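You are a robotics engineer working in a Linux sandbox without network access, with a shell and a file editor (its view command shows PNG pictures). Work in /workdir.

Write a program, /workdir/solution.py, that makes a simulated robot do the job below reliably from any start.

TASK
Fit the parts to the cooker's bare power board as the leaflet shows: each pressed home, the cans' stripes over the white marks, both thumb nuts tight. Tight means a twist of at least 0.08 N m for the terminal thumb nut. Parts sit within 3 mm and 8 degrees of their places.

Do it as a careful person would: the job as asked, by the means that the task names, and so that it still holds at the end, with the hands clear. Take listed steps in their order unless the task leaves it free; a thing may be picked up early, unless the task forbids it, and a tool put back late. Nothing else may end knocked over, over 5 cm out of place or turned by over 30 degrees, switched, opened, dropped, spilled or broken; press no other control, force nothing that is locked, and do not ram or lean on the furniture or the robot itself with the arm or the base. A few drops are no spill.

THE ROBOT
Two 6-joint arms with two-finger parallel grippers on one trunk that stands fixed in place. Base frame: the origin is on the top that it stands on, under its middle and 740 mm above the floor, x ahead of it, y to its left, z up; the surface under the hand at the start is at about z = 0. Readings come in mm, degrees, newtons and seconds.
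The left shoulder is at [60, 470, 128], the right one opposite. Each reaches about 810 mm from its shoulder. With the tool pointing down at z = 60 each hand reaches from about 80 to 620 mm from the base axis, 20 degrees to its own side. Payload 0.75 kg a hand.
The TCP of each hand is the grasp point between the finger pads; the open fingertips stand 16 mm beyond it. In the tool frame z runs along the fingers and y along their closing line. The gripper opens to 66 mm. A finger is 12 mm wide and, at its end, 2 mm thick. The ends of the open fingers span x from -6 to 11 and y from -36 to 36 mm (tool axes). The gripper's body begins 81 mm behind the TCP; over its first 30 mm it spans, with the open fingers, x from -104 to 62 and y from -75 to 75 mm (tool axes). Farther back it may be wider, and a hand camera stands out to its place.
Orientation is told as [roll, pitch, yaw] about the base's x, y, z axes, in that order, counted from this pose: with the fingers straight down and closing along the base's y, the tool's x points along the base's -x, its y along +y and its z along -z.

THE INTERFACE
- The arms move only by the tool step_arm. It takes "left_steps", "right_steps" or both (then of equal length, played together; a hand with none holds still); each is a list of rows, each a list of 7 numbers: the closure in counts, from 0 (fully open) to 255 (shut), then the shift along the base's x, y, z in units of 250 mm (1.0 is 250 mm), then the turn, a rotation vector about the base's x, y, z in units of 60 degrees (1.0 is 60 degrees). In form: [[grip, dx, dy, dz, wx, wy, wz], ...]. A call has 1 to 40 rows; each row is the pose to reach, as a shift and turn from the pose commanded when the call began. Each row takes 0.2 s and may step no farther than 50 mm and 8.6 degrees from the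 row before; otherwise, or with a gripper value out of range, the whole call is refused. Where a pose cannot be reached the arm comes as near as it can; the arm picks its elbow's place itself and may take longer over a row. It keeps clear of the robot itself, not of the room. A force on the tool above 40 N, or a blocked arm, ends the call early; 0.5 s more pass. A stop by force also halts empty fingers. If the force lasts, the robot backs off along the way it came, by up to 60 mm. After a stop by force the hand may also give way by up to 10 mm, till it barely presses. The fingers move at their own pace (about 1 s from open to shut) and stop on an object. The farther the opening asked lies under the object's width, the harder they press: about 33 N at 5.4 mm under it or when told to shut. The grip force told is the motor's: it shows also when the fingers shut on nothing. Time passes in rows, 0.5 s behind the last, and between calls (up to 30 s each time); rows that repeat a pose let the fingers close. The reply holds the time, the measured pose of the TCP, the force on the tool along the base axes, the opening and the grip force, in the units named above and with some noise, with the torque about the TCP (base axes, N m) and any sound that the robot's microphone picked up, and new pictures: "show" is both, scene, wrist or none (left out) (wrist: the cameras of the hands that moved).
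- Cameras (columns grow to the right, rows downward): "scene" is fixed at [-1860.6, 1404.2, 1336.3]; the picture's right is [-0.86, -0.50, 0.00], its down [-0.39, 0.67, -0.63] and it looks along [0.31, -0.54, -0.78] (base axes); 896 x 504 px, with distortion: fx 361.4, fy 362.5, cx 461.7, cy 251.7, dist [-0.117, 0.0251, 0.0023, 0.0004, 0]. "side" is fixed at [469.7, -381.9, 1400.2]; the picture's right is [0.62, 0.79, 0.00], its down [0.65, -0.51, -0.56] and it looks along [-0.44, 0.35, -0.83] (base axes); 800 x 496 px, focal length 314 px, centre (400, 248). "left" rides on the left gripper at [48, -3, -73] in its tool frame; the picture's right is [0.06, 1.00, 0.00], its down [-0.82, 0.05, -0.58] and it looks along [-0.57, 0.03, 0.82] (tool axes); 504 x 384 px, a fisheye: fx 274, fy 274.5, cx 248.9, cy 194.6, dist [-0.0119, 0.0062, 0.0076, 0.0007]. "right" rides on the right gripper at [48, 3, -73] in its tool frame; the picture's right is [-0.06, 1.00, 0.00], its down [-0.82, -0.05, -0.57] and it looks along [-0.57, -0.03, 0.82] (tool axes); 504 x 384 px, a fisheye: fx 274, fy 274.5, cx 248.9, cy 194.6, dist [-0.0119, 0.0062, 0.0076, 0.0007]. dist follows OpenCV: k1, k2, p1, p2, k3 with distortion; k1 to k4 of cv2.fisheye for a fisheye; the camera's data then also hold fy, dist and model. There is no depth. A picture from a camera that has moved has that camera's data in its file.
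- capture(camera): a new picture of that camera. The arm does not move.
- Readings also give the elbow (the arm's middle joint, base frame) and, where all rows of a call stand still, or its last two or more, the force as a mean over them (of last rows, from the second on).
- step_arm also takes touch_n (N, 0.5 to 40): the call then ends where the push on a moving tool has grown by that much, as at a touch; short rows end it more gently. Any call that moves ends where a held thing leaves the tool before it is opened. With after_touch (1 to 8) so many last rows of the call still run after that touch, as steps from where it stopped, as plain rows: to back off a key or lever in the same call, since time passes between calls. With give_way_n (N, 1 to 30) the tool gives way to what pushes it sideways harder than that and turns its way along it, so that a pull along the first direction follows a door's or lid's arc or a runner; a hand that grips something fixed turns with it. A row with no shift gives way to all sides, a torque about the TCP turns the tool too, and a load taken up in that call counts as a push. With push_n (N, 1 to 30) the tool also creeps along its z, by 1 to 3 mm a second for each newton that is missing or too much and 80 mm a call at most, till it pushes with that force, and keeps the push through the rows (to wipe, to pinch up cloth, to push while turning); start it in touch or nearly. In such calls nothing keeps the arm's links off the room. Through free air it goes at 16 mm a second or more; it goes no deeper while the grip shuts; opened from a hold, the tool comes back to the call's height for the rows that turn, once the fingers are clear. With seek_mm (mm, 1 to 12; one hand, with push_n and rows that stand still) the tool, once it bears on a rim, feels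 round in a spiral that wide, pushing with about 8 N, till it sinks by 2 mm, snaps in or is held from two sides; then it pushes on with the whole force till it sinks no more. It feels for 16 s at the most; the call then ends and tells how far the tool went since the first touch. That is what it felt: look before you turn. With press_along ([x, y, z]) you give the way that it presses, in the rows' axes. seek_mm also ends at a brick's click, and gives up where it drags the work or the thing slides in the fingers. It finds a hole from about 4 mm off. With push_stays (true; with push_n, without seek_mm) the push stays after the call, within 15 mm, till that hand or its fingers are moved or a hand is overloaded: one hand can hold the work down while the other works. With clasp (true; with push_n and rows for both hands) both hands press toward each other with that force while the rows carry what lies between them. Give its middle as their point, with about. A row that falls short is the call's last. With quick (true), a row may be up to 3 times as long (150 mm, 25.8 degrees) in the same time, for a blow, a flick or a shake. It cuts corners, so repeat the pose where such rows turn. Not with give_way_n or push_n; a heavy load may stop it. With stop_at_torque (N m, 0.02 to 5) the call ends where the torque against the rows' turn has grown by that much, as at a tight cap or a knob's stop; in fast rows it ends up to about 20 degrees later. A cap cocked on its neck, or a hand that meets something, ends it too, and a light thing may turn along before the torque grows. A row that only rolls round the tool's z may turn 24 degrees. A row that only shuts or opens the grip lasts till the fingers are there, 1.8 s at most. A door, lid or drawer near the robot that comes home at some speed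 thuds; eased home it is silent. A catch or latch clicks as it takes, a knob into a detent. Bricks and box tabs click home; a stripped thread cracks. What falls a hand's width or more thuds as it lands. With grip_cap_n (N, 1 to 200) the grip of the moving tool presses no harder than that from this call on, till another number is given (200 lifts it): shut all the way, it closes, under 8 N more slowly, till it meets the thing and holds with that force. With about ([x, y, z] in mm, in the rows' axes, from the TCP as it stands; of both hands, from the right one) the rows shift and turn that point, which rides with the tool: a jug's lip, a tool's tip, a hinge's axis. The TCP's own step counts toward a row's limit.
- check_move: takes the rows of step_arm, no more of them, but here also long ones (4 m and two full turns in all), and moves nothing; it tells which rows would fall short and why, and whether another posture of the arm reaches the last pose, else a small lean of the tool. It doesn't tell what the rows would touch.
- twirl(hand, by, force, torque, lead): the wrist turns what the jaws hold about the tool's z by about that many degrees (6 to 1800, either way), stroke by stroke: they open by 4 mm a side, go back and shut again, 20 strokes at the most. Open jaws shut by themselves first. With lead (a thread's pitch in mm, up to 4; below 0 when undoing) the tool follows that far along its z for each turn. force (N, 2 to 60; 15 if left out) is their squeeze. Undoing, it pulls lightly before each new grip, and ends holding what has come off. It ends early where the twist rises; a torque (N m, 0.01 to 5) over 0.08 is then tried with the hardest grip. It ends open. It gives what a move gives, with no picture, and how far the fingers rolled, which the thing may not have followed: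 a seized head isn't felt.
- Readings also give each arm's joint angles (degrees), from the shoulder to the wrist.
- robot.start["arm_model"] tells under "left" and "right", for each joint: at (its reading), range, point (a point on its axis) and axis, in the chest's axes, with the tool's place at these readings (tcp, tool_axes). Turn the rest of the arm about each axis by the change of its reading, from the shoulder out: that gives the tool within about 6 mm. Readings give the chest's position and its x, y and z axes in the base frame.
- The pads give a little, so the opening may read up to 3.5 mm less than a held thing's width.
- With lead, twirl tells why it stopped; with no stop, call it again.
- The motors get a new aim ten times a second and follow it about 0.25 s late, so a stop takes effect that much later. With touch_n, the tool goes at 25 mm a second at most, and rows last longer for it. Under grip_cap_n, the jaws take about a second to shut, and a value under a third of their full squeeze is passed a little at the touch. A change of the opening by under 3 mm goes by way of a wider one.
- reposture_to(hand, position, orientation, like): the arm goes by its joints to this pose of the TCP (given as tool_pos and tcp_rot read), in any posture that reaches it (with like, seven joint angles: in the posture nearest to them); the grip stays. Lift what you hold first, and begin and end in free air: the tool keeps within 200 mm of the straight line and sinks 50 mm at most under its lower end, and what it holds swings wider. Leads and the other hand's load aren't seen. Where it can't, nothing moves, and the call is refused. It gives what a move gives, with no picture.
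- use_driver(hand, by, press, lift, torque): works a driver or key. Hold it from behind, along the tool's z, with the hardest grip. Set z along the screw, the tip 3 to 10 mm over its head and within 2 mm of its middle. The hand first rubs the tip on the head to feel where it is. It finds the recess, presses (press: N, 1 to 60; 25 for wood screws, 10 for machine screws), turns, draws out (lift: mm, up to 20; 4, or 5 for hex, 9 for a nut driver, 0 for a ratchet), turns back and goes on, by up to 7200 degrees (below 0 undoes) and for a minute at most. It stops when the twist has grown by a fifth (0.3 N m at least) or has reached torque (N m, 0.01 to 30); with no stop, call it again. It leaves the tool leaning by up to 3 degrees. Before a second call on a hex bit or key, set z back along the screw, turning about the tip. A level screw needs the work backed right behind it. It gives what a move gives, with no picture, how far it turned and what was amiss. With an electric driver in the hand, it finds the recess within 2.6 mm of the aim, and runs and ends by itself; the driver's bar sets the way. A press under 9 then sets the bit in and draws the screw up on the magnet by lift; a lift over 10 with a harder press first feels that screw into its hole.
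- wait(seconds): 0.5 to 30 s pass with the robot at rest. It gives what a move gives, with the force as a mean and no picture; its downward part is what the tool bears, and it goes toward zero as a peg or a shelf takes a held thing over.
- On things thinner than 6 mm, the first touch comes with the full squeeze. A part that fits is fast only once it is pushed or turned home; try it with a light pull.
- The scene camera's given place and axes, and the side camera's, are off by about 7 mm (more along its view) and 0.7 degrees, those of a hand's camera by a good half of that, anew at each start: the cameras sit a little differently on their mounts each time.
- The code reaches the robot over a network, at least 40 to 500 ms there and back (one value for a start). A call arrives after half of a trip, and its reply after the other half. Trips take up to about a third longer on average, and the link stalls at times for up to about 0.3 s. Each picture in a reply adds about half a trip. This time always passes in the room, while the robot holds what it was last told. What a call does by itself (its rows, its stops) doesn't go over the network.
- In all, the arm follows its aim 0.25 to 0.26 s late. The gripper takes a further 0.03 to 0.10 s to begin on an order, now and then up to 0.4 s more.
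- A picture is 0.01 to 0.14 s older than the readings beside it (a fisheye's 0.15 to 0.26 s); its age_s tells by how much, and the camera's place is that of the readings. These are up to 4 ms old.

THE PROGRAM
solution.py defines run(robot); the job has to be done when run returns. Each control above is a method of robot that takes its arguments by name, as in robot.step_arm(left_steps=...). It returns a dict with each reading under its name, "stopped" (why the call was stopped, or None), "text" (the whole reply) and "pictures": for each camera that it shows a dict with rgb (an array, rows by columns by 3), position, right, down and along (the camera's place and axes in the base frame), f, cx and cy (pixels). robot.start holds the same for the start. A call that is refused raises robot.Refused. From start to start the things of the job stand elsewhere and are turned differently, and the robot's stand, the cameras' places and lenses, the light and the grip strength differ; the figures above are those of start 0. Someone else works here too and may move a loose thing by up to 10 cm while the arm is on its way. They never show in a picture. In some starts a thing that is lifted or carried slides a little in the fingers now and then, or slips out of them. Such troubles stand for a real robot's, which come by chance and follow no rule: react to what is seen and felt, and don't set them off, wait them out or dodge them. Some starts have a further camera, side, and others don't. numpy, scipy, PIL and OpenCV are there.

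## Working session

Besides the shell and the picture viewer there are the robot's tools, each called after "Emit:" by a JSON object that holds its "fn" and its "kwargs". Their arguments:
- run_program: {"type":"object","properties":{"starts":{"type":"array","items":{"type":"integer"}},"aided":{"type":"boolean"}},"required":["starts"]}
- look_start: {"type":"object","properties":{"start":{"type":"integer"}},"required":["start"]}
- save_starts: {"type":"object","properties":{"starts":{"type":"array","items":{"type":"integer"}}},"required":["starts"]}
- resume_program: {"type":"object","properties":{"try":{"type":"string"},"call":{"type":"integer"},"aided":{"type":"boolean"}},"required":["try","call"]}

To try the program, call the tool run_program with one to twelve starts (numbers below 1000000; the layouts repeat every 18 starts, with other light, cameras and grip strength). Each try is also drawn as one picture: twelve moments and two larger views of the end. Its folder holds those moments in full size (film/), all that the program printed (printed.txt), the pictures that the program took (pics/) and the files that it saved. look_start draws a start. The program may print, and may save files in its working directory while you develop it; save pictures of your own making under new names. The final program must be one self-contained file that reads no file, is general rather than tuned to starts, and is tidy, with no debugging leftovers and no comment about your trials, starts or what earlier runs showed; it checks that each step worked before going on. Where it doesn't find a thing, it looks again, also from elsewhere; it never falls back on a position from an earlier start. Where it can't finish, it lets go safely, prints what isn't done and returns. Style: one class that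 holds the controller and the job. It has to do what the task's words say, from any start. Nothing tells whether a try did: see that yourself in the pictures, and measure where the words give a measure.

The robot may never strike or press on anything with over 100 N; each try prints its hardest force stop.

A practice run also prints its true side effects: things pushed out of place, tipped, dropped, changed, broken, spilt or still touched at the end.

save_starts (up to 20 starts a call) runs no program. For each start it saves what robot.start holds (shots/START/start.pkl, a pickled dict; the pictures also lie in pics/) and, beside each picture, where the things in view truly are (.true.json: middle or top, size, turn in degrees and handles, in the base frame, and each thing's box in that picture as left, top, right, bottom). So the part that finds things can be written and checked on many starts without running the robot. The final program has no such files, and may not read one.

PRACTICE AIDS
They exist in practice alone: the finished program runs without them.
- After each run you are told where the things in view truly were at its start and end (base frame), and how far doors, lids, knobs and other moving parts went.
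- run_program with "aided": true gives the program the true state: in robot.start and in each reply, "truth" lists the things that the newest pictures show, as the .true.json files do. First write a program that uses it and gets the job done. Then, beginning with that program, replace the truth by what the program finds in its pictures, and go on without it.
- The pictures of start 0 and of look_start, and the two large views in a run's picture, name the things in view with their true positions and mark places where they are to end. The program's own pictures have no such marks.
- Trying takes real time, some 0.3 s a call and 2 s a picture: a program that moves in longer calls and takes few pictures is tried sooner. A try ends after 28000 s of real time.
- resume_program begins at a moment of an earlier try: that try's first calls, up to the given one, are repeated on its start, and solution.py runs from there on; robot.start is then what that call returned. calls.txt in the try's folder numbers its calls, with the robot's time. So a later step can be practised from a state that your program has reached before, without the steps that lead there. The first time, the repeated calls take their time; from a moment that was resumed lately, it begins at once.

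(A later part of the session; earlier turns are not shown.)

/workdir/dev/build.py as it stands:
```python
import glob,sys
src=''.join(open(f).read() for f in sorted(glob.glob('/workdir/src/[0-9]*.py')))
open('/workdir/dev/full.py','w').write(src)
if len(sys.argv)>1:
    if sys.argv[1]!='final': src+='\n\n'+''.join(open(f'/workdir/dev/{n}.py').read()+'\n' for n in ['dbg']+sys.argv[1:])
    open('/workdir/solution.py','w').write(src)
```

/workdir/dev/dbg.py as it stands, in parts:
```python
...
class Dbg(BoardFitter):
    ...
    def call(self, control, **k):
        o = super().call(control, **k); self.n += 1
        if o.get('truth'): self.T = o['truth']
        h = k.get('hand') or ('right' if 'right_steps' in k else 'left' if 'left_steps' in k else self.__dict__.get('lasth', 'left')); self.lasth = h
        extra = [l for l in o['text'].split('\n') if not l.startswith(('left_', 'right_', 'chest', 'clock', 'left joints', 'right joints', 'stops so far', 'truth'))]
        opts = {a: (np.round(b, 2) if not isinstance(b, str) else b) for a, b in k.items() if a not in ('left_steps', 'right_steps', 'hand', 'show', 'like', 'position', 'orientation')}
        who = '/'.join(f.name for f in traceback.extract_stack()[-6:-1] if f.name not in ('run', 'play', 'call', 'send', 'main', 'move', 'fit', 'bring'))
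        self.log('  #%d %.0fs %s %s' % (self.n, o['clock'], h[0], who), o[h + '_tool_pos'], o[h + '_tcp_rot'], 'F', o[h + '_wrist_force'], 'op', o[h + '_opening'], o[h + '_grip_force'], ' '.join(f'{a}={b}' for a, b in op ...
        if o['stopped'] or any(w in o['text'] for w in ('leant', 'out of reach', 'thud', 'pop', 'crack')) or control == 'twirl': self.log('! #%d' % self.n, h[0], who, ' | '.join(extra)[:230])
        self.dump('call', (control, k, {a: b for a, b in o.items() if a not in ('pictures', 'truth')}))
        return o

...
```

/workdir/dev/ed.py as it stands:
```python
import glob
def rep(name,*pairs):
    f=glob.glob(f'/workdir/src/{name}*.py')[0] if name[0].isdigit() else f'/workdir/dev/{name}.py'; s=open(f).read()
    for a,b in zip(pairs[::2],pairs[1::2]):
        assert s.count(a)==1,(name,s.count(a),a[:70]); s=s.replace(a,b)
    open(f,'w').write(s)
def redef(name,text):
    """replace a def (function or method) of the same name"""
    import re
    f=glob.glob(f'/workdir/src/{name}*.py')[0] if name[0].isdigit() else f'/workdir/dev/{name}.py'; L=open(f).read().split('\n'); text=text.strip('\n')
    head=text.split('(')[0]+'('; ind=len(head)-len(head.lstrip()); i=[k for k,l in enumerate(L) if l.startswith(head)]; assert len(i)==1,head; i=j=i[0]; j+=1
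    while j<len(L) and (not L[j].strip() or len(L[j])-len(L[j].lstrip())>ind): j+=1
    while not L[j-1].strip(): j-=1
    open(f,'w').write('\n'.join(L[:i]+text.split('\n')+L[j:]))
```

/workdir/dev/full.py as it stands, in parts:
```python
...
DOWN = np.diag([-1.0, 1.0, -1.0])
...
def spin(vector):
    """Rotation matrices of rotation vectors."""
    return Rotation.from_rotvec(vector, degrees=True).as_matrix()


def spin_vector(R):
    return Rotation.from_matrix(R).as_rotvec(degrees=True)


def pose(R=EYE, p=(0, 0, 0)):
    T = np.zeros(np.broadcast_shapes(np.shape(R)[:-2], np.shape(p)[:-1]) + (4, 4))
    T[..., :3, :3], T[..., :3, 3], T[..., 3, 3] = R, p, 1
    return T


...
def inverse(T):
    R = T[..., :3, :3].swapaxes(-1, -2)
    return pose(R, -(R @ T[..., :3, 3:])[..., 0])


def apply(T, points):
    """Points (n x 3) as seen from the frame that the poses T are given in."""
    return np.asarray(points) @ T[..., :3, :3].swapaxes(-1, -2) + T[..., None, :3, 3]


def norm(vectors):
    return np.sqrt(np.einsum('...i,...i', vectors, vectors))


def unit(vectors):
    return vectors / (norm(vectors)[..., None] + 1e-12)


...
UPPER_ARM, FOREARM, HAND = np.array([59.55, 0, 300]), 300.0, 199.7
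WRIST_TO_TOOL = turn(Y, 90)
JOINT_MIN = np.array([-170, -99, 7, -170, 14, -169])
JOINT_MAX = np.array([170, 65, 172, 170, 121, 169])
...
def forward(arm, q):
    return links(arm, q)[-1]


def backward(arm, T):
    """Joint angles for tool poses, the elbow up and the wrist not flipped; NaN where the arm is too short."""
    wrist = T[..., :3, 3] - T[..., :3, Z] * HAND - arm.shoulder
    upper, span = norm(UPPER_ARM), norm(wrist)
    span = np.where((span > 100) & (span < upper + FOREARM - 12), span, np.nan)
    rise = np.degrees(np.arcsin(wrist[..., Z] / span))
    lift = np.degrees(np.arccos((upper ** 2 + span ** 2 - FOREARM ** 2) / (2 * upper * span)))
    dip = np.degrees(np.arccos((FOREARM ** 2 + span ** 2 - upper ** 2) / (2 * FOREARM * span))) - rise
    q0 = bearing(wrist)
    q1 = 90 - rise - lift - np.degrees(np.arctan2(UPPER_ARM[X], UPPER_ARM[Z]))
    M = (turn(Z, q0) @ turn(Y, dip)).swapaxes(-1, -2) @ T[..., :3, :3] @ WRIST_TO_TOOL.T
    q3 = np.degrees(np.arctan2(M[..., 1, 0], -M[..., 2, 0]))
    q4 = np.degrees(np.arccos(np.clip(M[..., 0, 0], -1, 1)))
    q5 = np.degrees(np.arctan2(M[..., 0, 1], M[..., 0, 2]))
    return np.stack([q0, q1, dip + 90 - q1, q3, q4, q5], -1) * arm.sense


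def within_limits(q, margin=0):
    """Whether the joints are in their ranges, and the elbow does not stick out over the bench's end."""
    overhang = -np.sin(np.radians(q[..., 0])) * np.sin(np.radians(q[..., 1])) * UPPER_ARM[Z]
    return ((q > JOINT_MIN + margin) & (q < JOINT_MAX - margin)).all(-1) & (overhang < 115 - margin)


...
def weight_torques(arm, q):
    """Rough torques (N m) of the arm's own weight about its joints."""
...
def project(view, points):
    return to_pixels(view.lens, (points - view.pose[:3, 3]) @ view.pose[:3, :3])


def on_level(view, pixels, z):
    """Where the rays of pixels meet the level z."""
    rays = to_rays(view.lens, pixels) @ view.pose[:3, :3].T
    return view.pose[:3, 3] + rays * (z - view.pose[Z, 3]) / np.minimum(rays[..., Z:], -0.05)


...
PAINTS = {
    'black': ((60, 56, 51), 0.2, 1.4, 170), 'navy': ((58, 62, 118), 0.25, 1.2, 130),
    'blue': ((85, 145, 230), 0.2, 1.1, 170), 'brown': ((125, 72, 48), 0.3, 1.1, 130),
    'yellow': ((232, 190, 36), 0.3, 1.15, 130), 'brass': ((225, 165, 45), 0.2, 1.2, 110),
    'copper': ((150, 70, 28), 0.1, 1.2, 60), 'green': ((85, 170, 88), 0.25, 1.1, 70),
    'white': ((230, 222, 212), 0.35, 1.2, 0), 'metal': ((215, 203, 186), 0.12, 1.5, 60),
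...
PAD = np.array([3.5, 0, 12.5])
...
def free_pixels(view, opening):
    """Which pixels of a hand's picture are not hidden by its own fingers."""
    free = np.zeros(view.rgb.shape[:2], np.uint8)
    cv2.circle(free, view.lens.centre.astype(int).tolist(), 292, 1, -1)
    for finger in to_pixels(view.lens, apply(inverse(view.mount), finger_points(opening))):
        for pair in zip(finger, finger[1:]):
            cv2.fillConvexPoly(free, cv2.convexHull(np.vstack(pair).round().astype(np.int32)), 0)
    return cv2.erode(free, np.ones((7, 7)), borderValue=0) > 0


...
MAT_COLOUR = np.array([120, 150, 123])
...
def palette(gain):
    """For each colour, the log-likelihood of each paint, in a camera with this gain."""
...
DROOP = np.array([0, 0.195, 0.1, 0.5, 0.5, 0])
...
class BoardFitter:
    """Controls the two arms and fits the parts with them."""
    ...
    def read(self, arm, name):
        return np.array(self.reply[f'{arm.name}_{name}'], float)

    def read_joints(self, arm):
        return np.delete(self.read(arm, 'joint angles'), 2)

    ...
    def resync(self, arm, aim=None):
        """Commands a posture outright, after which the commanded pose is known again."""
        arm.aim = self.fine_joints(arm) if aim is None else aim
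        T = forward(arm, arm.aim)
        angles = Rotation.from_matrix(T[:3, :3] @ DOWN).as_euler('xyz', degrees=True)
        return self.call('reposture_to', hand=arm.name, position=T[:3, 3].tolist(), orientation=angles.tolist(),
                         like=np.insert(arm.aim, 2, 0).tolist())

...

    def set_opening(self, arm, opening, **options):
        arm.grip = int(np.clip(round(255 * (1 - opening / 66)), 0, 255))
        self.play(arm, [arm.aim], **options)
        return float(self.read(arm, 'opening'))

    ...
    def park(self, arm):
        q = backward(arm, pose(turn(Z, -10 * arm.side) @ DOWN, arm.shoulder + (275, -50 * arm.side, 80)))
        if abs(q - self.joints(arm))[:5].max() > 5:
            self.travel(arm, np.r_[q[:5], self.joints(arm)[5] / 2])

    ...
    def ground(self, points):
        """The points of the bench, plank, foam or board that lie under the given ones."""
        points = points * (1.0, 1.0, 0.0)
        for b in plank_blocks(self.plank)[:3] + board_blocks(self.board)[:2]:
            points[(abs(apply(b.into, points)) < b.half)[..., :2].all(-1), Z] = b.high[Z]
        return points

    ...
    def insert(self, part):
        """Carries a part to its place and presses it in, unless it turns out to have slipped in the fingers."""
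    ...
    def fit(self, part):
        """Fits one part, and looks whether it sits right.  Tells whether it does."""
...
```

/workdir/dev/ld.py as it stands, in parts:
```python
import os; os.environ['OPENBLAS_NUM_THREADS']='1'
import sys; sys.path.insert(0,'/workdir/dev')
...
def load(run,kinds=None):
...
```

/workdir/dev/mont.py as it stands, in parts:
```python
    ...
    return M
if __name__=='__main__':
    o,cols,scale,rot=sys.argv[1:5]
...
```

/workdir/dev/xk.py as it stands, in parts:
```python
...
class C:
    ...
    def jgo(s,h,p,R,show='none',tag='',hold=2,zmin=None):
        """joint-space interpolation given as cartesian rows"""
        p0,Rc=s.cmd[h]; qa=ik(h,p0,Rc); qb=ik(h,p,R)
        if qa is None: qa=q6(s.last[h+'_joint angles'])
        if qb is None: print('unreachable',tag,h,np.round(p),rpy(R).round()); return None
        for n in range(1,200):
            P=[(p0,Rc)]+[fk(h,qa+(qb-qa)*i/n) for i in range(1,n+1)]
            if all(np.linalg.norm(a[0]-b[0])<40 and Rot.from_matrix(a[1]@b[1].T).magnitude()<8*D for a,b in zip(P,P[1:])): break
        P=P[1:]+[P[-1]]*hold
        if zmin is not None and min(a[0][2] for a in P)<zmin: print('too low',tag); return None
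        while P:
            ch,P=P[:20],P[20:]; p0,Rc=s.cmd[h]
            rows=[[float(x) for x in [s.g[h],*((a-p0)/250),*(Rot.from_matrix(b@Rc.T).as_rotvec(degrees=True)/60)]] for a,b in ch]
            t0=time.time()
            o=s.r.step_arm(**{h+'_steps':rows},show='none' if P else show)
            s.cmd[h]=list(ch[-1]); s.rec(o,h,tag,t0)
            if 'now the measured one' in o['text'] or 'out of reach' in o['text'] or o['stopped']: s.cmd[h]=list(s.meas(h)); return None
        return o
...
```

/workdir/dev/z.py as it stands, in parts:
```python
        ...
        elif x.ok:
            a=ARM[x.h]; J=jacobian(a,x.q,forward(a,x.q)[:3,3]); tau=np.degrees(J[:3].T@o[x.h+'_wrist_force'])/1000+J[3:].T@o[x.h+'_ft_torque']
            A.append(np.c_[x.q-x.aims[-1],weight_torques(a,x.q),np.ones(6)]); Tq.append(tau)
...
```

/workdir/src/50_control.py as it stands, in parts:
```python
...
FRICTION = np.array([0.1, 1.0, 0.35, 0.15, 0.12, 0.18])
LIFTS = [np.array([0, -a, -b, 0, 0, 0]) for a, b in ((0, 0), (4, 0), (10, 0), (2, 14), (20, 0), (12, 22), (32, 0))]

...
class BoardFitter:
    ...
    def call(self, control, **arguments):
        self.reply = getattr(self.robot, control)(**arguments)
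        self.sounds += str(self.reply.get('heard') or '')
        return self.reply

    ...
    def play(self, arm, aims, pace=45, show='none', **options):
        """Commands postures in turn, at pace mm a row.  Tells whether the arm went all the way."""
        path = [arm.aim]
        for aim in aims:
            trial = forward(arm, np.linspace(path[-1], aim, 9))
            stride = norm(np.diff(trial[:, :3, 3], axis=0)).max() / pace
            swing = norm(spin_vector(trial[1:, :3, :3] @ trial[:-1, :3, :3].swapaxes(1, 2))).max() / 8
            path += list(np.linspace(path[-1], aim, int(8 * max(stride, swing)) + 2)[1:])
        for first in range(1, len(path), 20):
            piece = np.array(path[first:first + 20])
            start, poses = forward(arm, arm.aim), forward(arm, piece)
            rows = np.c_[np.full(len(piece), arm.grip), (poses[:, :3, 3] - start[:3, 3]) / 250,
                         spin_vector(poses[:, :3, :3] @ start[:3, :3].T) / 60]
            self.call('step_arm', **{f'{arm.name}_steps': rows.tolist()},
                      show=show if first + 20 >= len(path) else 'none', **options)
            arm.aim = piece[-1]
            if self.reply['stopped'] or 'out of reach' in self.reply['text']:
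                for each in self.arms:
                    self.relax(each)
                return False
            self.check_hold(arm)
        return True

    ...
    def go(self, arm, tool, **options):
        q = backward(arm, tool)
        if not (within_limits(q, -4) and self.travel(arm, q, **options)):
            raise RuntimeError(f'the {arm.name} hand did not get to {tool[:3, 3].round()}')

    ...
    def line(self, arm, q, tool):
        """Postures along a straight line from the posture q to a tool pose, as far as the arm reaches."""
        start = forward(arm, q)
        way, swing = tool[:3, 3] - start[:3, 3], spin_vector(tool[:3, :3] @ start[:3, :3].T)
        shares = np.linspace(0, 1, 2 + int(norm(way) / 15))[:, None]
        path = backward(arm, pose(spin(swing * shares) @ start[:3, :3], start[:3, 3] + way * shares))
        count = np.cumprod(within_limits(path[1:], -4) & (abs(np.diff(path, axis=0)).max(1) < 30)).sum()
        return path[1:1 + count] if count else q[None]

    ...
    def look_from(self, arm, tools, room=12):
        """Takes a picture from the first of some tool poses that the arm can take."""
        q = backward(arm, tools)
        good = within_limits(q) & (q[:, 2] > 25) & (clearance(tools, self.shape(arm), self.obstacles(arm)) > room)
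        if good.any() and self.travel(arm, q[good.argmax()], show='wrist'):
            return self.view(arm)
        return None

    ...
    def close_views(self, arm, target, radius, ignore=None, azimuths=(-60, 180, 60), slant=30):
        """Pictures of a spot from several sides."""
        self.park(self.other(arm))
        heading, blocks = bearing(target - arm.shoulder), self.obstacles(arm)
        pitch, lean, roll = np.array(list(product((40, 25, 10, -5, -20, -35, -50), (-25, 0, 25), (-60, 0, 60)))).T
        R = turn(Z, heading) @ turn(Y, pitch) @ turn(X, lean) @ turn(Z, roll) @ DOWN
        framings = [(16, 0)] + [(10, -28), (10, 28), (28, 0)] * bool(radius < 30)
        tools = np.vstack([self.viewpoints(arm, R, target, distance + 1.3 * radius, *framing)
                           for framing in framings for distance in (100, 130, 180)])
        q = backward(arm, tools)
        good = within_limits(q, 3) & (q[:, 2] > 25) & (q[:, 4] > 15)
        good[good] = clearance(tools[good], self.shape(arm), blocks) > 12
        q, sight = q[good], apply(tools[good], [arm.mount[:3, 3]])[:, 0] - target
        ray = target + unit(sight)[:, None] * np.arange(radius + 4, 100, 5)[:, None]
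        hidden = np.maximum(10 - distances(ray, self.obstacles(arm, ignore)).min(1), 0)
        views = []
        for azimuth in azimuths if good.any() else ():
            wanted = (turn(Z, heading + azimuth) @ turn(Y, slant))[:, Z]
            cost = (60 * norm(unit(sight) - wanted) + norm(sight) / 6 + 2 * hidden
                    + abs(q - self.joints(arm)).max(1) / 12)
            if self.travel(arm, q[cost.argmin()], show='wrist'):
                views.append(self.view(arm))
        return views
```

Emit:
{"fn": "run_program", "kwargs": {"starts": [28,33], "aided": true}}

```text
start 28: the program crashed; ended at 142 s after 46 calls; force stops 0; side effects: none; picture: runs/015_start28/film.png
truly, at the start (base frame, mm): power transistor middle [178.0, -250.0, 29.0], turned -90.0 degrees; bridge rectifier middle [288.0, -190.0, 29.0], turned -90.0 degrees; finned heat sink middle [381.0, 189.0, 30.0], turned -20.0 degrees; black box capacitor middle [366.0, -327.0, 13.0], turned 1.0 degrees; blue box capacitor middle [295.0, 298.0, 11.0], turned -180.0 degrees; ring choke middle [131.0, -285.0, 19.0], turned -171.0 degrees; yellow box capacitor middle [219.0, -311.0, 19.0], turned -85.0 degrees; disc varistor middle [233.0, 225.0, 27.0], turned -90.0 degrees; brown can capacitor middle [265.0, -362.0, 8.0], turned -100.0 degrees; small transformer middle [412.0, 43.0, 12.0], turned -162.0 degrees; blue can capacitor middle [88.0, 151.0, 6.0], turned -174.0 degrees; blue can capacitor middle [439.0, -85.0, 6.0], turned -38.0 degrees; round buzzer middle [110.0, 83.0, 8.0], turned -49.0 degrees; spring clip middle [144.0, -35.0, 26.0], turned -90.0 degrees; spring clip middle [144.0, -85.0, 26.0], turned -90.0 degrees; terminal thumb nut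 middle [226.0, 190.0, 27.0], turned 41.0 degrees
truly, at the end (base frame, mm): power transistor middle [178.0, -250.0, 29.0], turned -90.0 degrees; bridge rectifier middle [288.0, -190.0, 29.0], turned -90.0 degrees; finned heat sink middle [381.0, 189.0, 30.0], turned -20.0 degrees; black box capacitor middle [366.0, -327.0, 13.0], turned 1.0 degrees; blue box capacitor middle [295.0, 298.0, 11.0], turned -180.0 degrees; ring choke middle [131.0, -285.0, 19.0], turned -171.0 degrees; yellow box capacitor middle [219.0, -311.0, 19.0], turned -85.0 degrees; disc varistor middle [233.0, 225.0, 27.0], turned -90.0 degrees; brown can capacitor middle [265.0, -362.0, 8.0], turned -100.0 degrees; small transformer middle [412.0, 43.0, 12.0], turned -162.0 degrees; blue can capacitor middle [88.0, 151.0, 6.0], turned -174.0 degrees; terminal thumb nut middle [226.0, 190.0, 27.0], turned 41.0 degrees; terminal thumb nut middle [228.0, -272.0, 27.0], turned 162.0 degrees
Traceback (most recent call last):
  File "solution.py", line 1877, in run
    F = Dbg(robot); F.prepare()
                    ~~~~~~~~~^^
  File "solution.py", line 1771, in prepare
    self.take_stock(views)
    ~~~~~~~~~~~~~~~^^^^^^^
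  File "solution.py", line 1333, in take_stock
    self.spot_parts(self.parts, views)
    ~~~~~~~~~~~~~~~^^^^^^^^^^^^^^^^^^^
  File "solution.py", line 1347, in spot_parts
    plan = plan_view(views, points, self.scenery())
  File "solution.py", line 825, in plan_view
    patch = patch_of(view, centre, 1.2 * norm(centre - view.pose[:3, 3]), scenery, 2)
  File "solution.py", line 626, in patch_of
    rgb, patch.free = sample(view.rgb, pixels), sample(view.free, pixels)
                                                ~~~~~~^^^^^^^^^^^^^^^^^^^
  File "solution.py", line 190, in sample
    values = cv2.remap(image, flat, None, cv2.INTER_LINEAR)
cv2.error: OpenCV(4.12.0) :-1: error: (-5:Bad argument) in function 'remap'
> Overload resolution failed:
>  - src data type = bool is not supported
>  - Expected Ptr<cv::UMat> for argument 'src'

start 33: the program crashed; ended at 152 s after 45 calls; force stops 0; side effects: none; picture: runs/015_start33/film.png
truly, at the start (base frame, mm): power transistor middle [178.0, -250.0, 29.0], turned -90.0 degrees; bridge rectifier middle [288.0, -190.0, 29.0], turned -90.0 degrees; finned heat sink middle [105.0, 152.0, 20.0], turned 176.0 degrees; black box capacitor middle [422.0, 23.0, 9.0], turned -75.0 degrees; blue box capacitor middle [426.0, 68.0, 7.0], turned -177.0 degrees; ring choke middle [175.0, -337.0, 7.0], turned -42.0 degrees; yellow box capacitor middle [289.0, -359.0, 7.0], turned 164.0 degrees; disc varistor middle [233.0, 225.0, 27.0], turned -90.0 degrees; brown can capacitor middle [72.0, -255.0, 8.0], turned 124.0 degrees; small transformer middle [84.0, 236.0, 12.0], turned 57.0 degrees; blue can capacitor middle [428.0, 103.0, 6.0], turned -77.0 degrees; blue can capacitor middle [371.0, -296.0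, 18.0], turned -42.0 degrees; round buzzer middle [342.0, 277.0, 21.0], turned 8.0 degrees; spring clip middle [144.0, -35.0, 26.0], turned -90.0 degrees; spring clip middle [144.0, -85.0, 26.0], turned -90.0 degrees; terminal thumb nut middle [241.0, 193.0, 27.0], turned -67.0 degrees
truly, at the end (base frame, mm): power transistor middle [178.0, -250.0, 29.0], turned -90.0 degrees; bridge rectifier middle [288.0, -190.0, 29.0], turned -90.0 degrees; finned heat sink middle [105.0, 152.0, 20.0], turned 176.0 degrees; black box capacitor middle [422.0, 23.0, 9.0], turned -75.0 degrees; blue box capacitor middle [426.0, 68.0, 7.0], turned -177.0 degrees; ring choke middle [175.0, -337.0, 7.0], turned -42.0 degrees; yellow box capacitor middle [289.0, -359.0, 7.0], turned 164.0 degrees; disc varistor middle [233.0, 225.0, 27.0], turned -90.0 degrees; brown can capacitor middle [72.0, -255.0, 8.0], turned 124.0 degrees; small transformer middle [84.0, 236.0, 12.0], turned 57.0 degrees; blue can capacitor middle [428.0, 103.0, 6.0], turned -77.0 degrees; round buzzer middle [342.0, 277.0, 21.0], turned 8.0 degrees; terminal thumb nut middle [241.0, 193.0, 27.0], turned -67.0 degrees; terminal thumb nut middle [231.0, -208.0, 27.0], turned 162.0 degrees
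Traceback (most recent call last):
  File "solution.py", line 1877, in run
    F = Dbg(robot); F.prepare()
                    ~~~~~~~~~^^
  File "solution.py", line 1771, in prepare
    self.take_stock(views)
    ~~~~~~~~~~~~~~~^^^^^^^
  File "solution.py", line 1333, in take_stock
    self.spot_parts(self.parts, views)
    ~~~~~~~~~~~~~~~^^^^^^^^^^^^^^^^^^^
  File "solution.py", line 1347, in spot_parts
    plan = plan_view(views, points, self.scenery())
  File "solution.py", line 825, in plan_view
    patch = patch_of(view, centre, 1.2 * norm(centre - view.pose[:3, 3]), scenery, 2)
  File "solution.py", line 626, in patch_of
    rgb, patch.free = sample(view.rgb, pixels), sample(view.free, pixels)
                                                ~~~~~~^^^^^^^^^^^^^^^^^^^
  File "solution.py", line 190, in sample
    values = cv2.remap(image, flat, None, cv2.INTER_LINEAR)
cv2.error: OpenCV(4.12.0) :-1: error: (-5:Bad argument) in function 'remap'
> Overload resolution failed:
>  - src data type = bool is not supported
>  - Expected Ptr<cv::UMat> for argument 'src'
```

```bash
cd /workdir/dev; python3 - <<'E'
from ed import *
rep('25',"borderValue=0) > 0","borderValue=0)")
E
cat > mock.py <<'E'
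# offline smoke test: kinematic robot, crude renderer
import os,sys; os.environ['OPENBLAS_NUM_THREADS']='1'
exec(compile(open('/workdir/dev/full.py').read(),'/workdir/dev/full.py','exec')); exec(compile(open('/workdir/dev/dbg.py').read(),'/workdir/dev/dbg.py','exec'))
st,SC=pickle.load(open('/workdir/dev/scenes.pkl','rb'))
class Mock:
    class Refused(Exception): pass
    def __init__(s,n):
        s.start=dict(st); s.F=BoardFitter(s); s.sc=SC[n]; s.F.board=s.F.plank=s.sc.board; s.t=0
        s.A={a.name:a for a in s.F.arms}
        for a in s.F.arms: a.aim=s.F.read_joints(a); a.op=66.; a.h=None
        for p,T in zip(s.F.parts,s.sc.poses): p.pose=T
    def q(s,a): return a.aim+DROOP*weight_torques(a,a.aim+DROOP*weight_torques(a,a.aim))
    def pic(s,a):
        v=Record(lens=a.lens,pose=forward(a,s.q(a))@a.mount); px=np.stack(np.meshgrid(np.arange(0,504,4)+1.5,np.arange(0,384,4)+1.5),-1); im=np.zeros((96,126,3),np.uint8)+np.uint8(MAT_COLOUR)
        for z,c in ((12,'wood'),(21,'foam'),(42,'board')): im[abs(s.F.ground(on_level(v,px,z))[...,2]-z)<1.5]=PAINTS[c][0]
        im=cv2.resize(im,(504,384)); tri=[]; C=[c[0] for c in PAINTS.values()]
        for p in s.F.parts:
            for k,so in enumerate(p.kind.solids):
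                P=apply(p.pose,so.hull.points)[so.hull.simplices]; N=so.hull.equations[:,:3]@p.pose[:3,:3].T; d=P.mean(1)-v.pose[:3,3]; ok=((N*d).sum(1)<0)&(unit(d)@v.pose[:3,2]>.5)&(norm(d)<260)
                tri+=[(-r,np.int32(u*16),(np.array(C[so.paint])*(.75+.3*n@(.3,.5,.8))).tolist()) for r,u,n in zip(norm(d[ok]),project(v,P[ok]),N[ok])]
        for _,u,c in sorted(tri,key=lambda t:t[0]): cv2.fillConvexPoly(im,u,c,8,4)
        return dict(rgb=im)
    def reply(s,shown=(),heard=None):
        o=dict(stopped=None,text='',clock=s.t,pictures={a.name:s.pic(a) for a in shown},heard=heard)
        for h,a in s.A.items():
            q=s.q(a); T=forward(a,q); o.update({h+'_tool_pos':T[:3,3],h+'_tcp_rot':Rotation.from_matrix(T[:3,:3]@DOWN).as_euler('xyz',degrees=True),h+'_joint angles':np.insert(q,2,0),h+'_opening':a.op,h+'_wrist_force':[0,0,0],h+'_ft_torque':[0,0,0],h+'_grip_force':0})
        return o
    def carry(s,a):
        if a.h: a.h.pose=forward(a,s.q(a))@a.rel
    def reposture_to(s,hand,position,orientation,like): s.A[hand].aim=np.delete(like,2); s.carry(s.A[hand]); return s.reply()
    def twirl(s,hand,**k):
        a=s.A[hand]; p=min(s.F.parts,key=lambda p:norm(p.pose[:3,3]-forward(a,s.q(a))[:3,3])); p.pose=s.F.board@p.place; a.h=None; a.op=24
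        o=s.reply(); o['text']='twirl: the twist rose to 0.15 N m'; return o
    def step_arm(s,show='none',**k):
        h='left' if 'left_steps' in k else 'right'; a=s.A[h]; rows=np.array(k[h+'_steps']); T=forward(a,a.aim); r=rows[-1]; s.t+=.2*len(rows)+.8; heard=None
        d=np.diff(np.vstack([np.zeros(7),rows]),axis=0); assert norm(d[:,1:4]).max()<.2 and norm(d[:,4:]).max()*60<8.6 and len(rows)<=40
        a.aim=backward(a,pose(spin(r[4:]*60)@T[:3,:3],T[:3,3]+r[1:4]*250)); assert np.isfinite(a.aim).all(); s.carry(a); op=66*(1-r[0]/255); T=forward(a,s.q(a))
        if op>1: a.h=None; a.op=op
        elif not a.h:
            p=min(s.F.parts,key=lambda p:norm(apply(p.pose,p.kind.points)-apply(T,[PAD])).min()); a.rel=inverse(T)@p.pose; P=apply(a.rel,p.kind.points[p.kind.points[:,2]>-.1]); w=np.ptp(P[:,1])
            if P[:,2].min()<16 and norm(P-PAD).min()<20 and w<a.op+2: a.h=p; a.op=min(p.kind.grips,key=lambda g:abs(g.width-w+1)).width-1.2
            else: a.op=0
        if a.h:
            o=inverse(s.F.board@a.h.place)@a.h.pose
            if norm(o[:2,3])<3 and o[2,3]<0: heard='snap'
        return s.reply([a]*(show=='wrist'),heard)
if __name__=='__main__':
  for n in eval(sys.argv[1]):
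    os.makedirs(f'/workdir/runs/m_start{n}',exist_ok=True); os.chdir(f'/workdir/runs/m_start{n}'); M=Mock(n); F=Dbg(M); F.board=F.plank=M.sc.board; F.leaflet=M.sc.leaflet
    for a in F.arms: a.gain=np.ones(3); a.palette=palette(a.gain); F.resync(a); 
    for a in F.arms: F.park(a)
    for p,T in zip(F.parts,M.sc.poses): p.pose=T
    if len(sys.argv)>3:
        def true(kind,T): return min((p.pose for p in M.F.parts if p.kind is kind),key=lambda P:norm(P[:3,3]-T[:3,3])).copy()
        refine=lambda P,kind,T,*a,**k: true(kind,T); best_pose=lambda P,kind,S,*a: (true(kind,S[0]),50,50); likeness=lambda *a:(50,.7); patch_of=lambda *a,**k:0; F.starts=lambda *a:[]; Mock.pic=lambda s,a:dict(rgb=np.zeros((384,504,3),np.uint8)); F.dump=lambda *a:0
    for i in eval(sys.argv[2]): F.fit(F.parts[i])
E
python3 build.py e5; time python3 mock.py [28] "[0,3,5,11]" 2>&1 | tail -5; grep -v '^  ' ../runs/m_start28/log.txt | cut -c1-420 | head -70
```

```text
Still running in the background as job /tmp/bash_jobs.1000/036ab7abe240 (pid 4650).
```

```bash
cd /workdir/dev; top -bn1 | head -12 | tail -6; cut -c1-250 ../runs/m_start28/log.txt | tail -8;  kill -- -$(cat /tmp/bash_jobs.1000/036ab7abe240/pid)
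```

```text
  PID USER      PR  NI    VIRT    RES    SHR S  %CPU  %MEM     TIME+ COMMAND
 4655 agent     20   0  552544 254532  52872 R 100.0   6.2   9:50.49 python3.13
    1 root      10 -10   66308  13720   9900 S   0.0   0.3   0:48.32 process_a+
    2 root      20   0       0      0      0 S   0.0   0.0   0:00.00 kthreadd
    3 root      20   0       0      0      0 S   0.0   0.0   0:00.00 pool_work+
    4 root       0 -20       0      0      0 I   0.0   0.0   0:00.00 kworker/R+
  #969 2362s r survey_views/look_from/travel [ 262.5 -217.8  167.1] [-0.  15.  51.8] F [0, 0, 0] op 25.882352941176475 0  
  view 827 right blue can
  #970 2365s r survey_views/look_from/travel [ 428.1 -245.6  167.1] [-0.  15.  31.8] F [0, 0, 0] op 25.882352941176475 0  
  view 828 right blue can
  #971 2367s r survey_views/look_from/travel [ 440.8 -427.2  167.1] [-0.  15.   6.9] F [0, 0, 0] op 25.882352941176475 0  
  view 829 right blue can
  #972 2369s r survey_views/look_from/travel [ 280.7 -424.5  167.1] [-0.  15.  12.4] F [0, 0, 0] op 25.882352941176475 0  
  view 830 right blue can
```

```bash
cd /workdir/dev; grep -v '^  ' ../runs/m_start28/log.txt | cut -c1-200 | head -24; grep -E 'CRASH|====' ../runs/m_start28/log.txt | cut -c1-500
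```

```text
n1 #4 ==== rectifier  t=5 real=0
n2 #7 inspect at[281.7 -187.4 31.5] up[-0.0 -0.0 1.0] score=158.87 share=0.80 lead=5.57
n3 #7 misfit  beside=127.02 above=-21.33 turned=0.45
n4 #7 chain R 0.2 (w5 t0 p[0.0 0.0 11.0]) picktilt 0 
n5 #9 pregrasp d[0.1 -0.2 0.3] r[-0.1 -0.0 0.2] share=0.89 opening=19.00 room=[6.0 6.0 6.0 6.0]
n6 #12 take  off=[-0.0 -0.0 -0.0] opening=3.80 width=5.00
n7 #14 feel d[0.2 -0.1 0.5] r[0.1 -0.2 0.2] best=0 score=41.34 share=0.56
n8 #14 chain R 0.3 (w5 t0 p[-0.2 0.1 10.5]) 
n9 #15 feel d[0.1 -0.0 0.2] r[0.1 -0.0 0.2] best=0 score=49.26 share=0.58
n10 #15 anchor  n=0 median=0 spread=0
n11 #17 feel d[0.1 -0.0 0.1] r[0.1 -0.0 0.1] best=0 score=49.13 share=0.58
n12 #17 anchor  n=0 median=0 spread=0
n13 #18 hover d[-0.0 0.0 9.0] r[0.0 0.0 -0.0] 
n14 #19 push  force=3 off=[-1.7 -3.0 -12.6] sounds= F=[0.0 0.0 0.0]
n15 #20 push  force=9 off=[-2.5 -4.5 -17.9] sounds= F=[0.0 0.0 0.0]
n16 #21 push  force=15 off=[-3.4 -6.1 -23.2] sounds= F=[0.0 0.0 0.0]
n17 #22 push  force=20 off=[-4.1 -7.5 -27.5] sounds= F=[0.0 0.0 0.0]
n18 #23 push  force=25 off=[-4.9 -8.9 -31.9] sounds= F=[0.0 0.0 0.0]
n19 #24 eased  off=[-4.9 -8.9 -31.9]
n20 #29 inspect at[268.1 -82.0 52.8] up[0.0 0.0 1.0] score=0.00 share=0.00 lead=0.00
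n21 #35 inspect at[268.2 -81.7 52.8] up[0.0 0.0 1.0] score=0.00 share=0.00 lead=0.00
n22 #110 inspect at[366.7 -315.9 19.8] up[0.0 0.9 0.5] score=103.54 share=0.30 lead=4.69
n23 #114 inspect at[358.9 -325.7 9.5] up[-0.0 -1.0 -0.1] score=85.36 share=0.25 lead=1.00
n24 #132 TROUBLE  why=the rectifier was not found
n1 #4 ==== rectifier  t=5 real=0
n31 #362 ==== clip  t=895 real=231
n36 #794 ==== nut  t=1944 real=487
n55 #828 ==== blue can  t=2017 real=503
```

```bash
cd /workdir/dev; sed -i "s/^class Mock:/FRICTION=FRICTION*0; COMPLIANCE=COMPLIANCE*0.01\nclass Mock:/" mock.py; (timeout 100 python3 mock.py [28] "[5,11]" 2>&1 | tail -5 & timeout 300 python3 mock.py "[20,21,22,24]" "range(18)" fast 2>&1 | sort | uniq -c | tail; wait); grep -v '^  ' ../runs/m_start28/log.txt | cut -c1-420 | tail -22; cat > ms.sh <<'E'
for f in "$@"; do echo -n "$(basename $(dirname $f)): "; grep -E '====|TROUBLE|CRASH|FAILED|chain none' $f | sed -E 's/^n[0-9]+ #[0-9]+ //; s/==== (.*)  t=.*/\1/; s/TROUBLE  why=/!/' | uniq | awk '/^(!|CRASH|FAILED|chain)/{printf "[%s: %s] ",p,$0; next}{p=$0}'; echo; done
E
bash ms.sh ../runs/m_start2[0124]/log.txt
```

```text
      1   File "/workdir/dev/full.py", line 1088, in move
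      1   File "/workdir/dev/full.py", line 1109, in set_opening
      1   File "/workdir/dev/full.py", line 1164, in travel
      1   File "/workdir/dev/full.py", line 1168, in go
      1   File "/workdir/dev/full.py", line 1586, in set_down
      2   File "/workdir/dev/mock.py", line 38, in step_arm
      1   File "/workdir/dev/mock.py", line 57, in <module>
      2 AssertionError
      1 During handling of the above exception, another exception occurred:
      2 Traceback (most recent call last):
n20 #37 ==== blue can  t=72 real=12
n21 #40 inspect at[430.4 -83.2 2.9] up[-0.3 1.0 0.1] score=109.26 share=0.80 lead=3.21
n22 #44 inspect at[430.4 -83.1 3.2] up[-0.3 1.0 0.1] score=108.32 share=0.82 lead=10.09
n23 #44 misfit  beside=236.93 above=-39.28 turned=92.10
n24 #44 chain RL 12.2 (w12 t90 p[0.0 0.0 3.5]) (w12 t15 p[0.0 0.0 16.5]) picktilt 4 
n25 #46 pregrasp d[-0.1 0.2 0.2] r[0.4 -1.4 -0.1] share=0.79 opening=26.50 room=[1.6 1.6 1.6 1.6]
n26 #49 take  off=[-0.0 -0.0 -0.0] opening=11.30 width=12.50
n27 #51 feel d[-0.1 0.5 0.2] r[-1.1 0.3 -0.8] best=0 score=100.03 share=0.89
n28 #51 chain RL 11.1 (w12 t89 p[0.1 -0.4 3.3]) (w12 t15 p[0.0 0.0 16.5]) 
n29 #57 examine d[0.3 -0.9 -0.5] r[0.5 2.0 5.1] score=41.43 lead=11.43 share=0.72
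n30 #62 take  off=[0.0 0.0 -0.0] opening=11.30 width=12.50
n31 #65 feel d[-0.2 0.2 0.6] r[0.4 -0.1 -3.4] best=0 score=44.95 share=0.78
n32 #65 chain L 0.8 (w12 t15 p[0.2 -0.2 15.9]) 
n33 #69 feel d[-0.1 0.1 0.5] r[-0.1 -0.2 -1.3] best=0 score=34.40 share=0.77
n34 #69 anchor  n=0 median=0 spread=0
n35 #71 feel d[-0.0 0.1 0.4] r[-0.2 -0.2 -0.6] best=0 score=35.93 share=0.78
n36 #71 anchor  n=0 median=0 spread=0
n37 #72 hover d[0.0 0.0 9.0] r[0.0 -0.0 -0.0] 
n38 #73 push  force=3 off=[-0.0 0.0 -0.0] sounds=snap F=[0.0 0.0 0.0]
n39 #74 eased  off=[-0.0 0.0 -0.0]
n40 #80 inspect at[205.7 -20.8 50.4] up[-0.0 0.0 1.0] score=75.17 share=0.81 lead=9.12
n41 #80 misfit  beside=0.32 above=-1.44 turned=1.20
m_start20: [nut: CRASH     self.reply = getattr(self.robot, control)(**arguments)                  ~~~~~~~~~~~~~~~~~~~~~~~~~~~~^^^^^^^^^^^^^   File "/workdir/dev/mock.py", line 38, in step_arm     a.aim=backward(a,pose(spin(r[4:]*60)@T[:3,:3],T[:3,3]+r[1:4]*250)); assert np.isfinite(a.aim).all(); s.carry(a); op=66*(1-r[0]/255); T=forward(a,s.q(a))                                                                                ~~~~~~~~~~~~~~~~~~~~~~^^ AssertionError ] [nut: FAILED nut] 
```

```bash
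cd /workdir/dev; python3 - <<'E'
from ed import *
rep('10',"upper + FOREARM - 12","upper + FOREARM - 2","[-170, -99, 7,","[-170, -99, 33,")
rep('50',"within_limits(q) & (q[:, 2] > 25) & ","within_limits(q) & ","within_limits(q, 3) & (q[:, 2] > 25) & (q[:, 4] > 15)","within_limits(q, 3)","within_limits(path[1:], -4)","within_limits(path[1:], -6)","within_limits(q, -4)","within_limits(q, -6)")
E
python3 build.py e5; (timeout 500 python3 mock.py "range(20,29)" "range(18)" fast >/dev/null 2>&1 & timeout 500 python3 mock.py "range(29,38)" "range(18)" fast >/dev/null 2>&1; wait); bash ms.sh ../runs/m_start*/log.txt | cut -c1-600; tail -1 ../runs/m_start20/log.txt; grep ==== ../runs/m_start20/log.txt | tail -1
```

```text
m_start20: [blue box: CRASH     self.reply = getattr(self.robot, control)(**arguments)                  ~~~~~~~~~~~~~~~~~~~~~~~~~~~~^^^^^^^^^^^^^   File "/workdir/dev/mock.py", line 37, in step_arm     d=np.diff(np.vstack([np.zeros(7),rows]),axis=0); assert norm(d[:,1:4]).max()<.2 and norm(d[:,4:]).max()*60<8.6 and len(rows)<=40                                                             ^^^^^^^^^^^^^^^^^^^^^^^^^^^^^^^^^^^^^^^^^^^^^^^^^^^^^^^^^^^^^^^^^^^^^^^^ AssertionError ] [blue box: FAILED blue box] 
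m_start21: 
m_start22: [clip: !the right hand did not get to [ 94. -33.  77.]] 
m_start23: [choke: chain none ] [choke: !no grasp reaches the choke] [choke: chain none ] [choke: !no grasp reaches the choke] [choke: chain none ] [choke: !no grasp reaches the choke] [choke: chain none ] [choke: !no grasp reaches the choke] [choke: FAILED choke] 
m_start24: [black box: CRASH     self.reply = getattr(self.robot, control)(**arguments)                  ~~~~~~~~~~~~~~~~~~~~~~~~~~~~^^^^^^^^^^^^^   File "/workdir/dev/mock.py", line 37, in step_arm     d=np.diff(np.vstack([np.zeros(7),rows]),axis=0); assert norm(d[:,1:4]).max()<.2 and norm(d[:,4:]).max()*60<8.6 and len(rows)<=40                                                             ^^^^^^^^^^^^^^^^^^^^^^^^^^^^^^^^^^^^^^^^^^^^^^^^^^^^^^^^^^^^^^^^^^^^^^^^ AssertionError ] [black box: FAILED black box] 
m_start25: 
m_start26: 
m_start27: 
m_start28: 
m_start29: 
m_start30: [transformer: CRASH     self.reply = getattr(self.robot, control)(**arguments)                  ~~~~~~~~~~~~~~~~~~~~~~~~~~~~^^^^^^^^^^^^^   File "/workdir/dev/mock.py", line 37, in step_arm     d=np.diff(np.vstack([np.zeros(7),rows]),axis=0); assert norm(d[:,1:4]).max()<.2 and norm(d[:,4:]).max()*60<8.6 and len(rows)<=40                                                             ^^^^^^^^^^^^^^^^^^^^^^^^^^^^^^^^^^^^^^^^^^^^^^^^^^^^^^^^^^^^^^^^^^^^^^^^ AssertionError ] [transformer: FAILED transformer] 
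m_start31: [fuse: !the right hand did not get to [ 95. -10.  70.]] 
m_start32: 
m_start33: 
m_start34: 
m_start35: 
m_start36: [buzzer: CRASH     self.reply = getattr(self.robot, control)(**arguments)                  ~~~~~~~~~~~~~~~~~~~~~~~~~~~~^^^^^^^^^^^^^   File "/workdir/dev/mock.py", line 37, in step_arm     d=np.diff(np.vstack([np.zeros(7),rows]),axis=0); assert norm(d[:,1:4]).max()<.2 and norm(d[:,4:]).max()*60<8.6 and len(rows)<=40                                                             ^^^^^^^^^^^^^^^^^^^^^^^^^^^^^^^^^^^^^^^^^^^^^^^^^^^^^^^^^^^^^^^^^^^^^^^^ AssertionError ] [buzzer: FAILED buzzer] 
m_start37: [clip: !the right hand did not get to [ 92. -32.  76.]] 
n333 #552 misfit  beside=0.01 above=-0.02 turned=0.00
n313 #516 ==== choke  t=1201 real=37
```

```bash
cd /workdir/dev; python3 - <<'E'
from ed import *
rep('50',"""LIFTS = [np.array([0, -a, -b, 0, 0, 0]) for a, b in ((0, 0), (4, 0), (10, 0), (2, 14), (20, 0), (12, 22), (32, 0))]""",
"""# Turns of the first three joints that take the hand up, or away from the trunk.
LIFTS = [-np.r_[lift, 0, 0, 0] for lift in ((0, 0, 0), (0, 4, 0), (0, 10, 0), (0, 2, 14), (8, 8, 0), (0, 20, 0), (0, 12, 22), (0, 32, 0))]""",
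"""        for first in range(1, len(path), 20):
            piece = np.array(path[first:first + 20])
            start, poses = forward(arm, arm.aim), forward(arm, piece)
            rows = np.c_[np.full(len(piece), arm.grip), (poses[:, :3, 3] - start[:3, 3]) / 250,
                         spin_vector(poses[:, :3, :3] @ start[:3, :3].T) / 60]
            self.call('step_arm', **{f'{arm.name}_steps': rows.tolist()},
                      show=show if first + 20 >= len(path) else 'none', **options)
            arm.aim = piece[-1]
""","""        path = np.array(path[1:])
        while len(path):
            start, poses = forward(arm, arm.aim), forward(arm, path[:40])
            swings = spin_vector(poses[:, :3, :3] @ start[:3, :3].T)
            count = 1 + np.cumprod(norm(np.diff(swings, axis=0)) < 8.5).sum()
            rows = np.c_[np.full(len(poses), arm.grip), (poses[:, :3, 3] - start[:3, 3]) / 250, swings / 60]
            arm.aim, path = path[count - 1], path[count:]
            self.call('step_arm', **{f'{arm.name}_steps': rows[:count].tolist()}, show='none' if len(path) else show, **options)
""")
E
python3 build.py e5;  timeout 500 python3 mock.py "[20,22,31]" "range(18)" fast >/dev/null 2>&1;  bash ms.sh ../runs/m_start{20,22,31}/log.txt | cut -c1-600
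```

```text
m_start20: 
m_start22: 
m_start31: 
```

Emit:
{"fn": "run_program", "kwargs": {"starts": [28,33], "aided": true}}

```text
start 28: the program ran to its end; ended at 1823 s after 744 calls; force stops 0; side effects: none; picture: runs/016_start28/film.png
truly, at the start (base frame, mm): power transistor middle [178.0, -250.0, 29.0], turned -90.0 degrees; bridge rectifier middle [288.0, -190.0, 29.0], turned -90.0 degrees; finned heat sink middle [381.0, 189.0, 30.0], turned -20.0 degrees; black box capacitor middle [366.0, -327.0, 13.0], turned 1.0 degrees; blue box capacitor middle [295.0, 298.0, 11.0], turned -180.0 degrees; ring choke middle [131.0, -285.0, 19.0], turned -171.0 degrees; yellow box capacitor middle [219.0, -311.0, 19.0], turned -85.0 degrees; disc varistor middle [233.0, 225.0, 27.0], turned -90.0 degrees; brown can capacitor middle [265.0, -362.0, 8.0], turned -100.0 degrees; small transformer middle [412.0, 43.0, 12.0], turned -162.0 degrees; blue can capacitor middle [88.0, 151.0, 6.0], turned -174.0 degrees; blue can capacitor middle [439.0, -85.0, 6.0], turned -38.0 degrees; round buzzer middle [110.0, 83.0, 8.0], turned -49.0 degrees; spring clip middle [144.0, -35.0, 26.0], turned -90.0 degrees; spring clip middle [144.0, -85.0, 26.0], turned -90.0 degrees; terminal thumb nut middle [226.0, 190.0, 27.0], turned 41.0 degrees
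truly, at the end (base frame, mm): power transistor middle [283.0, -17.0, 50.0], turned 92.0 degrees; bridge rectifier middle [284.0, -57.0, 50.0], turned 92.0 degrees; finned heat sink middle [368.0, 222.0, 31.0], turned 22.0 degrees; black box capacitor middle [366.0, -324.0, 12.0], turned 0.0 degrees; blue box capacitor middle [285.0, 307.0, 11.0], turned -178.0 degrees; ring choke middle [130.0, -285.0, 19.0], turned -169.0 degrees; yellow box capacitor middle [219.0, -308.0, 19.0], turned -83.0 degrees; disc varistor middle [438.0, -389.0, 3.0], turned -73.0 degrees; brown can capacitor middle [265.0, -362.0, 8.0], turned -100.0 degrees; small transformer middle [412.0, 43.0, 12.0], turned -162.0 degrees; blue can capacitor middle [88.0, 151.0, 6.0], turned -174.0 degrees; blue can capacitor middle [439.0, -85.0, 6.0], turned -38.0 degrees; round buzzer middle [95.0, 84.0, 6.0], turned -50.0 degrees; spring clip middle [297.0, -68.0, 49.0], turned -90.0 degrees; terminal thumb nut middle [230.0, -150.0, 21.0], turned -70.0 degrees; terminal thumb nut middle [227.0, -268.0, 27.0], turned 164.0 degrees
the heat sink left the fingers
the heat sink left the fingers
the heat sink left the fingers
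the heat sink left the fingers
the fingers missed the clip
the fingers missed the clip
the fingers missed the clip
the fingers missed the clip
the fingers missed the clip
the fingers missed the clip
the fingers missed the clip
the fingers missed the nut
the fingers missed the nut
the fingers missed the nut
the nut is no longer where it was
the nut is no longer where it was
the nut is no longer where it was
the fingers missed the varistor
no grasp reaches the varistor
the fingers missed the fuse

start 33: the program ran to its end; ended at 1891 s after 569 calls; force stops 4, the hardest at 50 N; side effects: none; picture: runs/016_start33/film.png
truly, at the start (base frame, mm): power transistor middle [178.0, -250.0, 29.0], turned -90.0 degrees; bridge rectifier middle [288.0, -190.0, 29.0], turned -90.0 degrees; finned heat sink middle [105.0, 152.0, 20.0], turned 176.0 degrees; black box capacitor middle [422.0, 23.0, 9.0], turned -75.0 degrees; blue box capacitor middle [426.0, 68.0, 7.0], turned -177.0 degrees; ring choke middle [175.0, -337.0, 7.0], turned -42.0 degrees; yellow box capacitor middle [289.0, -359.0, 7.0], turned 164.0 degrees; disc varistor middle [233.0, 225.0, 27.0], turned -90.0 degrees; brown can capacitor middle [72.0, -255.0, 8.0], turned 124.0 degrees; small transformer middle [84.0, 236.0, 12.0], turned 57.0 degrees; blue can capacitor middle [428.0, 103.0, 6.0], turned -77.0 degrees; blue can capacitor middle [371.0, -296.0, 18.0], turned -42.0 degrees; round buzzer middle [342.0, 277.0, 21.0], turned 8.0 degrees; spring clip middle [144.0, -35.0, 26.0], turned -90.0 degrees; spring clip middle [144.0, -85.0, 26.0], turned -90.0 degrees; terminal thumb nut middle [241.0, 193.0, 27.0], turned -67.0 degrees
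truly, at the end (base frame, mm): power transistor middle [178.0, -250.0, 29.0], turned -90.0 degrees; bridge rectifier middle [292.0, -62.0, 50.0], turned -90.0 degrees; finned heat sink middle [310.0, -45.0, 51.0], turned -90.0 degrees; black box capacitor middle [422.0, 23.0, 9.0], turned -75.0 degrees; blue box capacitor middle [426.0, 68.0, 7.0], turned -177.0 degrees; ring choke middle [175.0, -337.0, 7.0], turned -42.0 degrees; yellow box capacitor middle [289.0, -359.0, 7.0], turned 164.0 degrees; disc varistor middle [211.0, 13.0, 48.0], turned 90.0 degrees; brown can capacitor middle [72.0, -255.0, 8.0], turned 124.0 degrees; small transformer middle [84.0, 236.0, 12.0], turned 57.0 degrees; blue can capacitor middle [428.0, 103.0, 6.0], turned -77.0 degrees; blue can capacitor middle [371.0, -296.0, 18.0], turned -42.0 degrees; round buzzer middle [342.0, 277.0, 21.0], turned 8.0 degrees; spring clip middle [294.0, -23.0, 60.0], turned 90.0 degrees; spring clip middle [294.0, -63.0, 60.0], turned -89.0 degrees; terminal thumb nut middle [219.0, -102.0, 66.0], turned -22.0 degrees
the fingers missed the transistor
the fingers missed the transistor
the fingers missed the transistor
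the fingers missed the transistor
```

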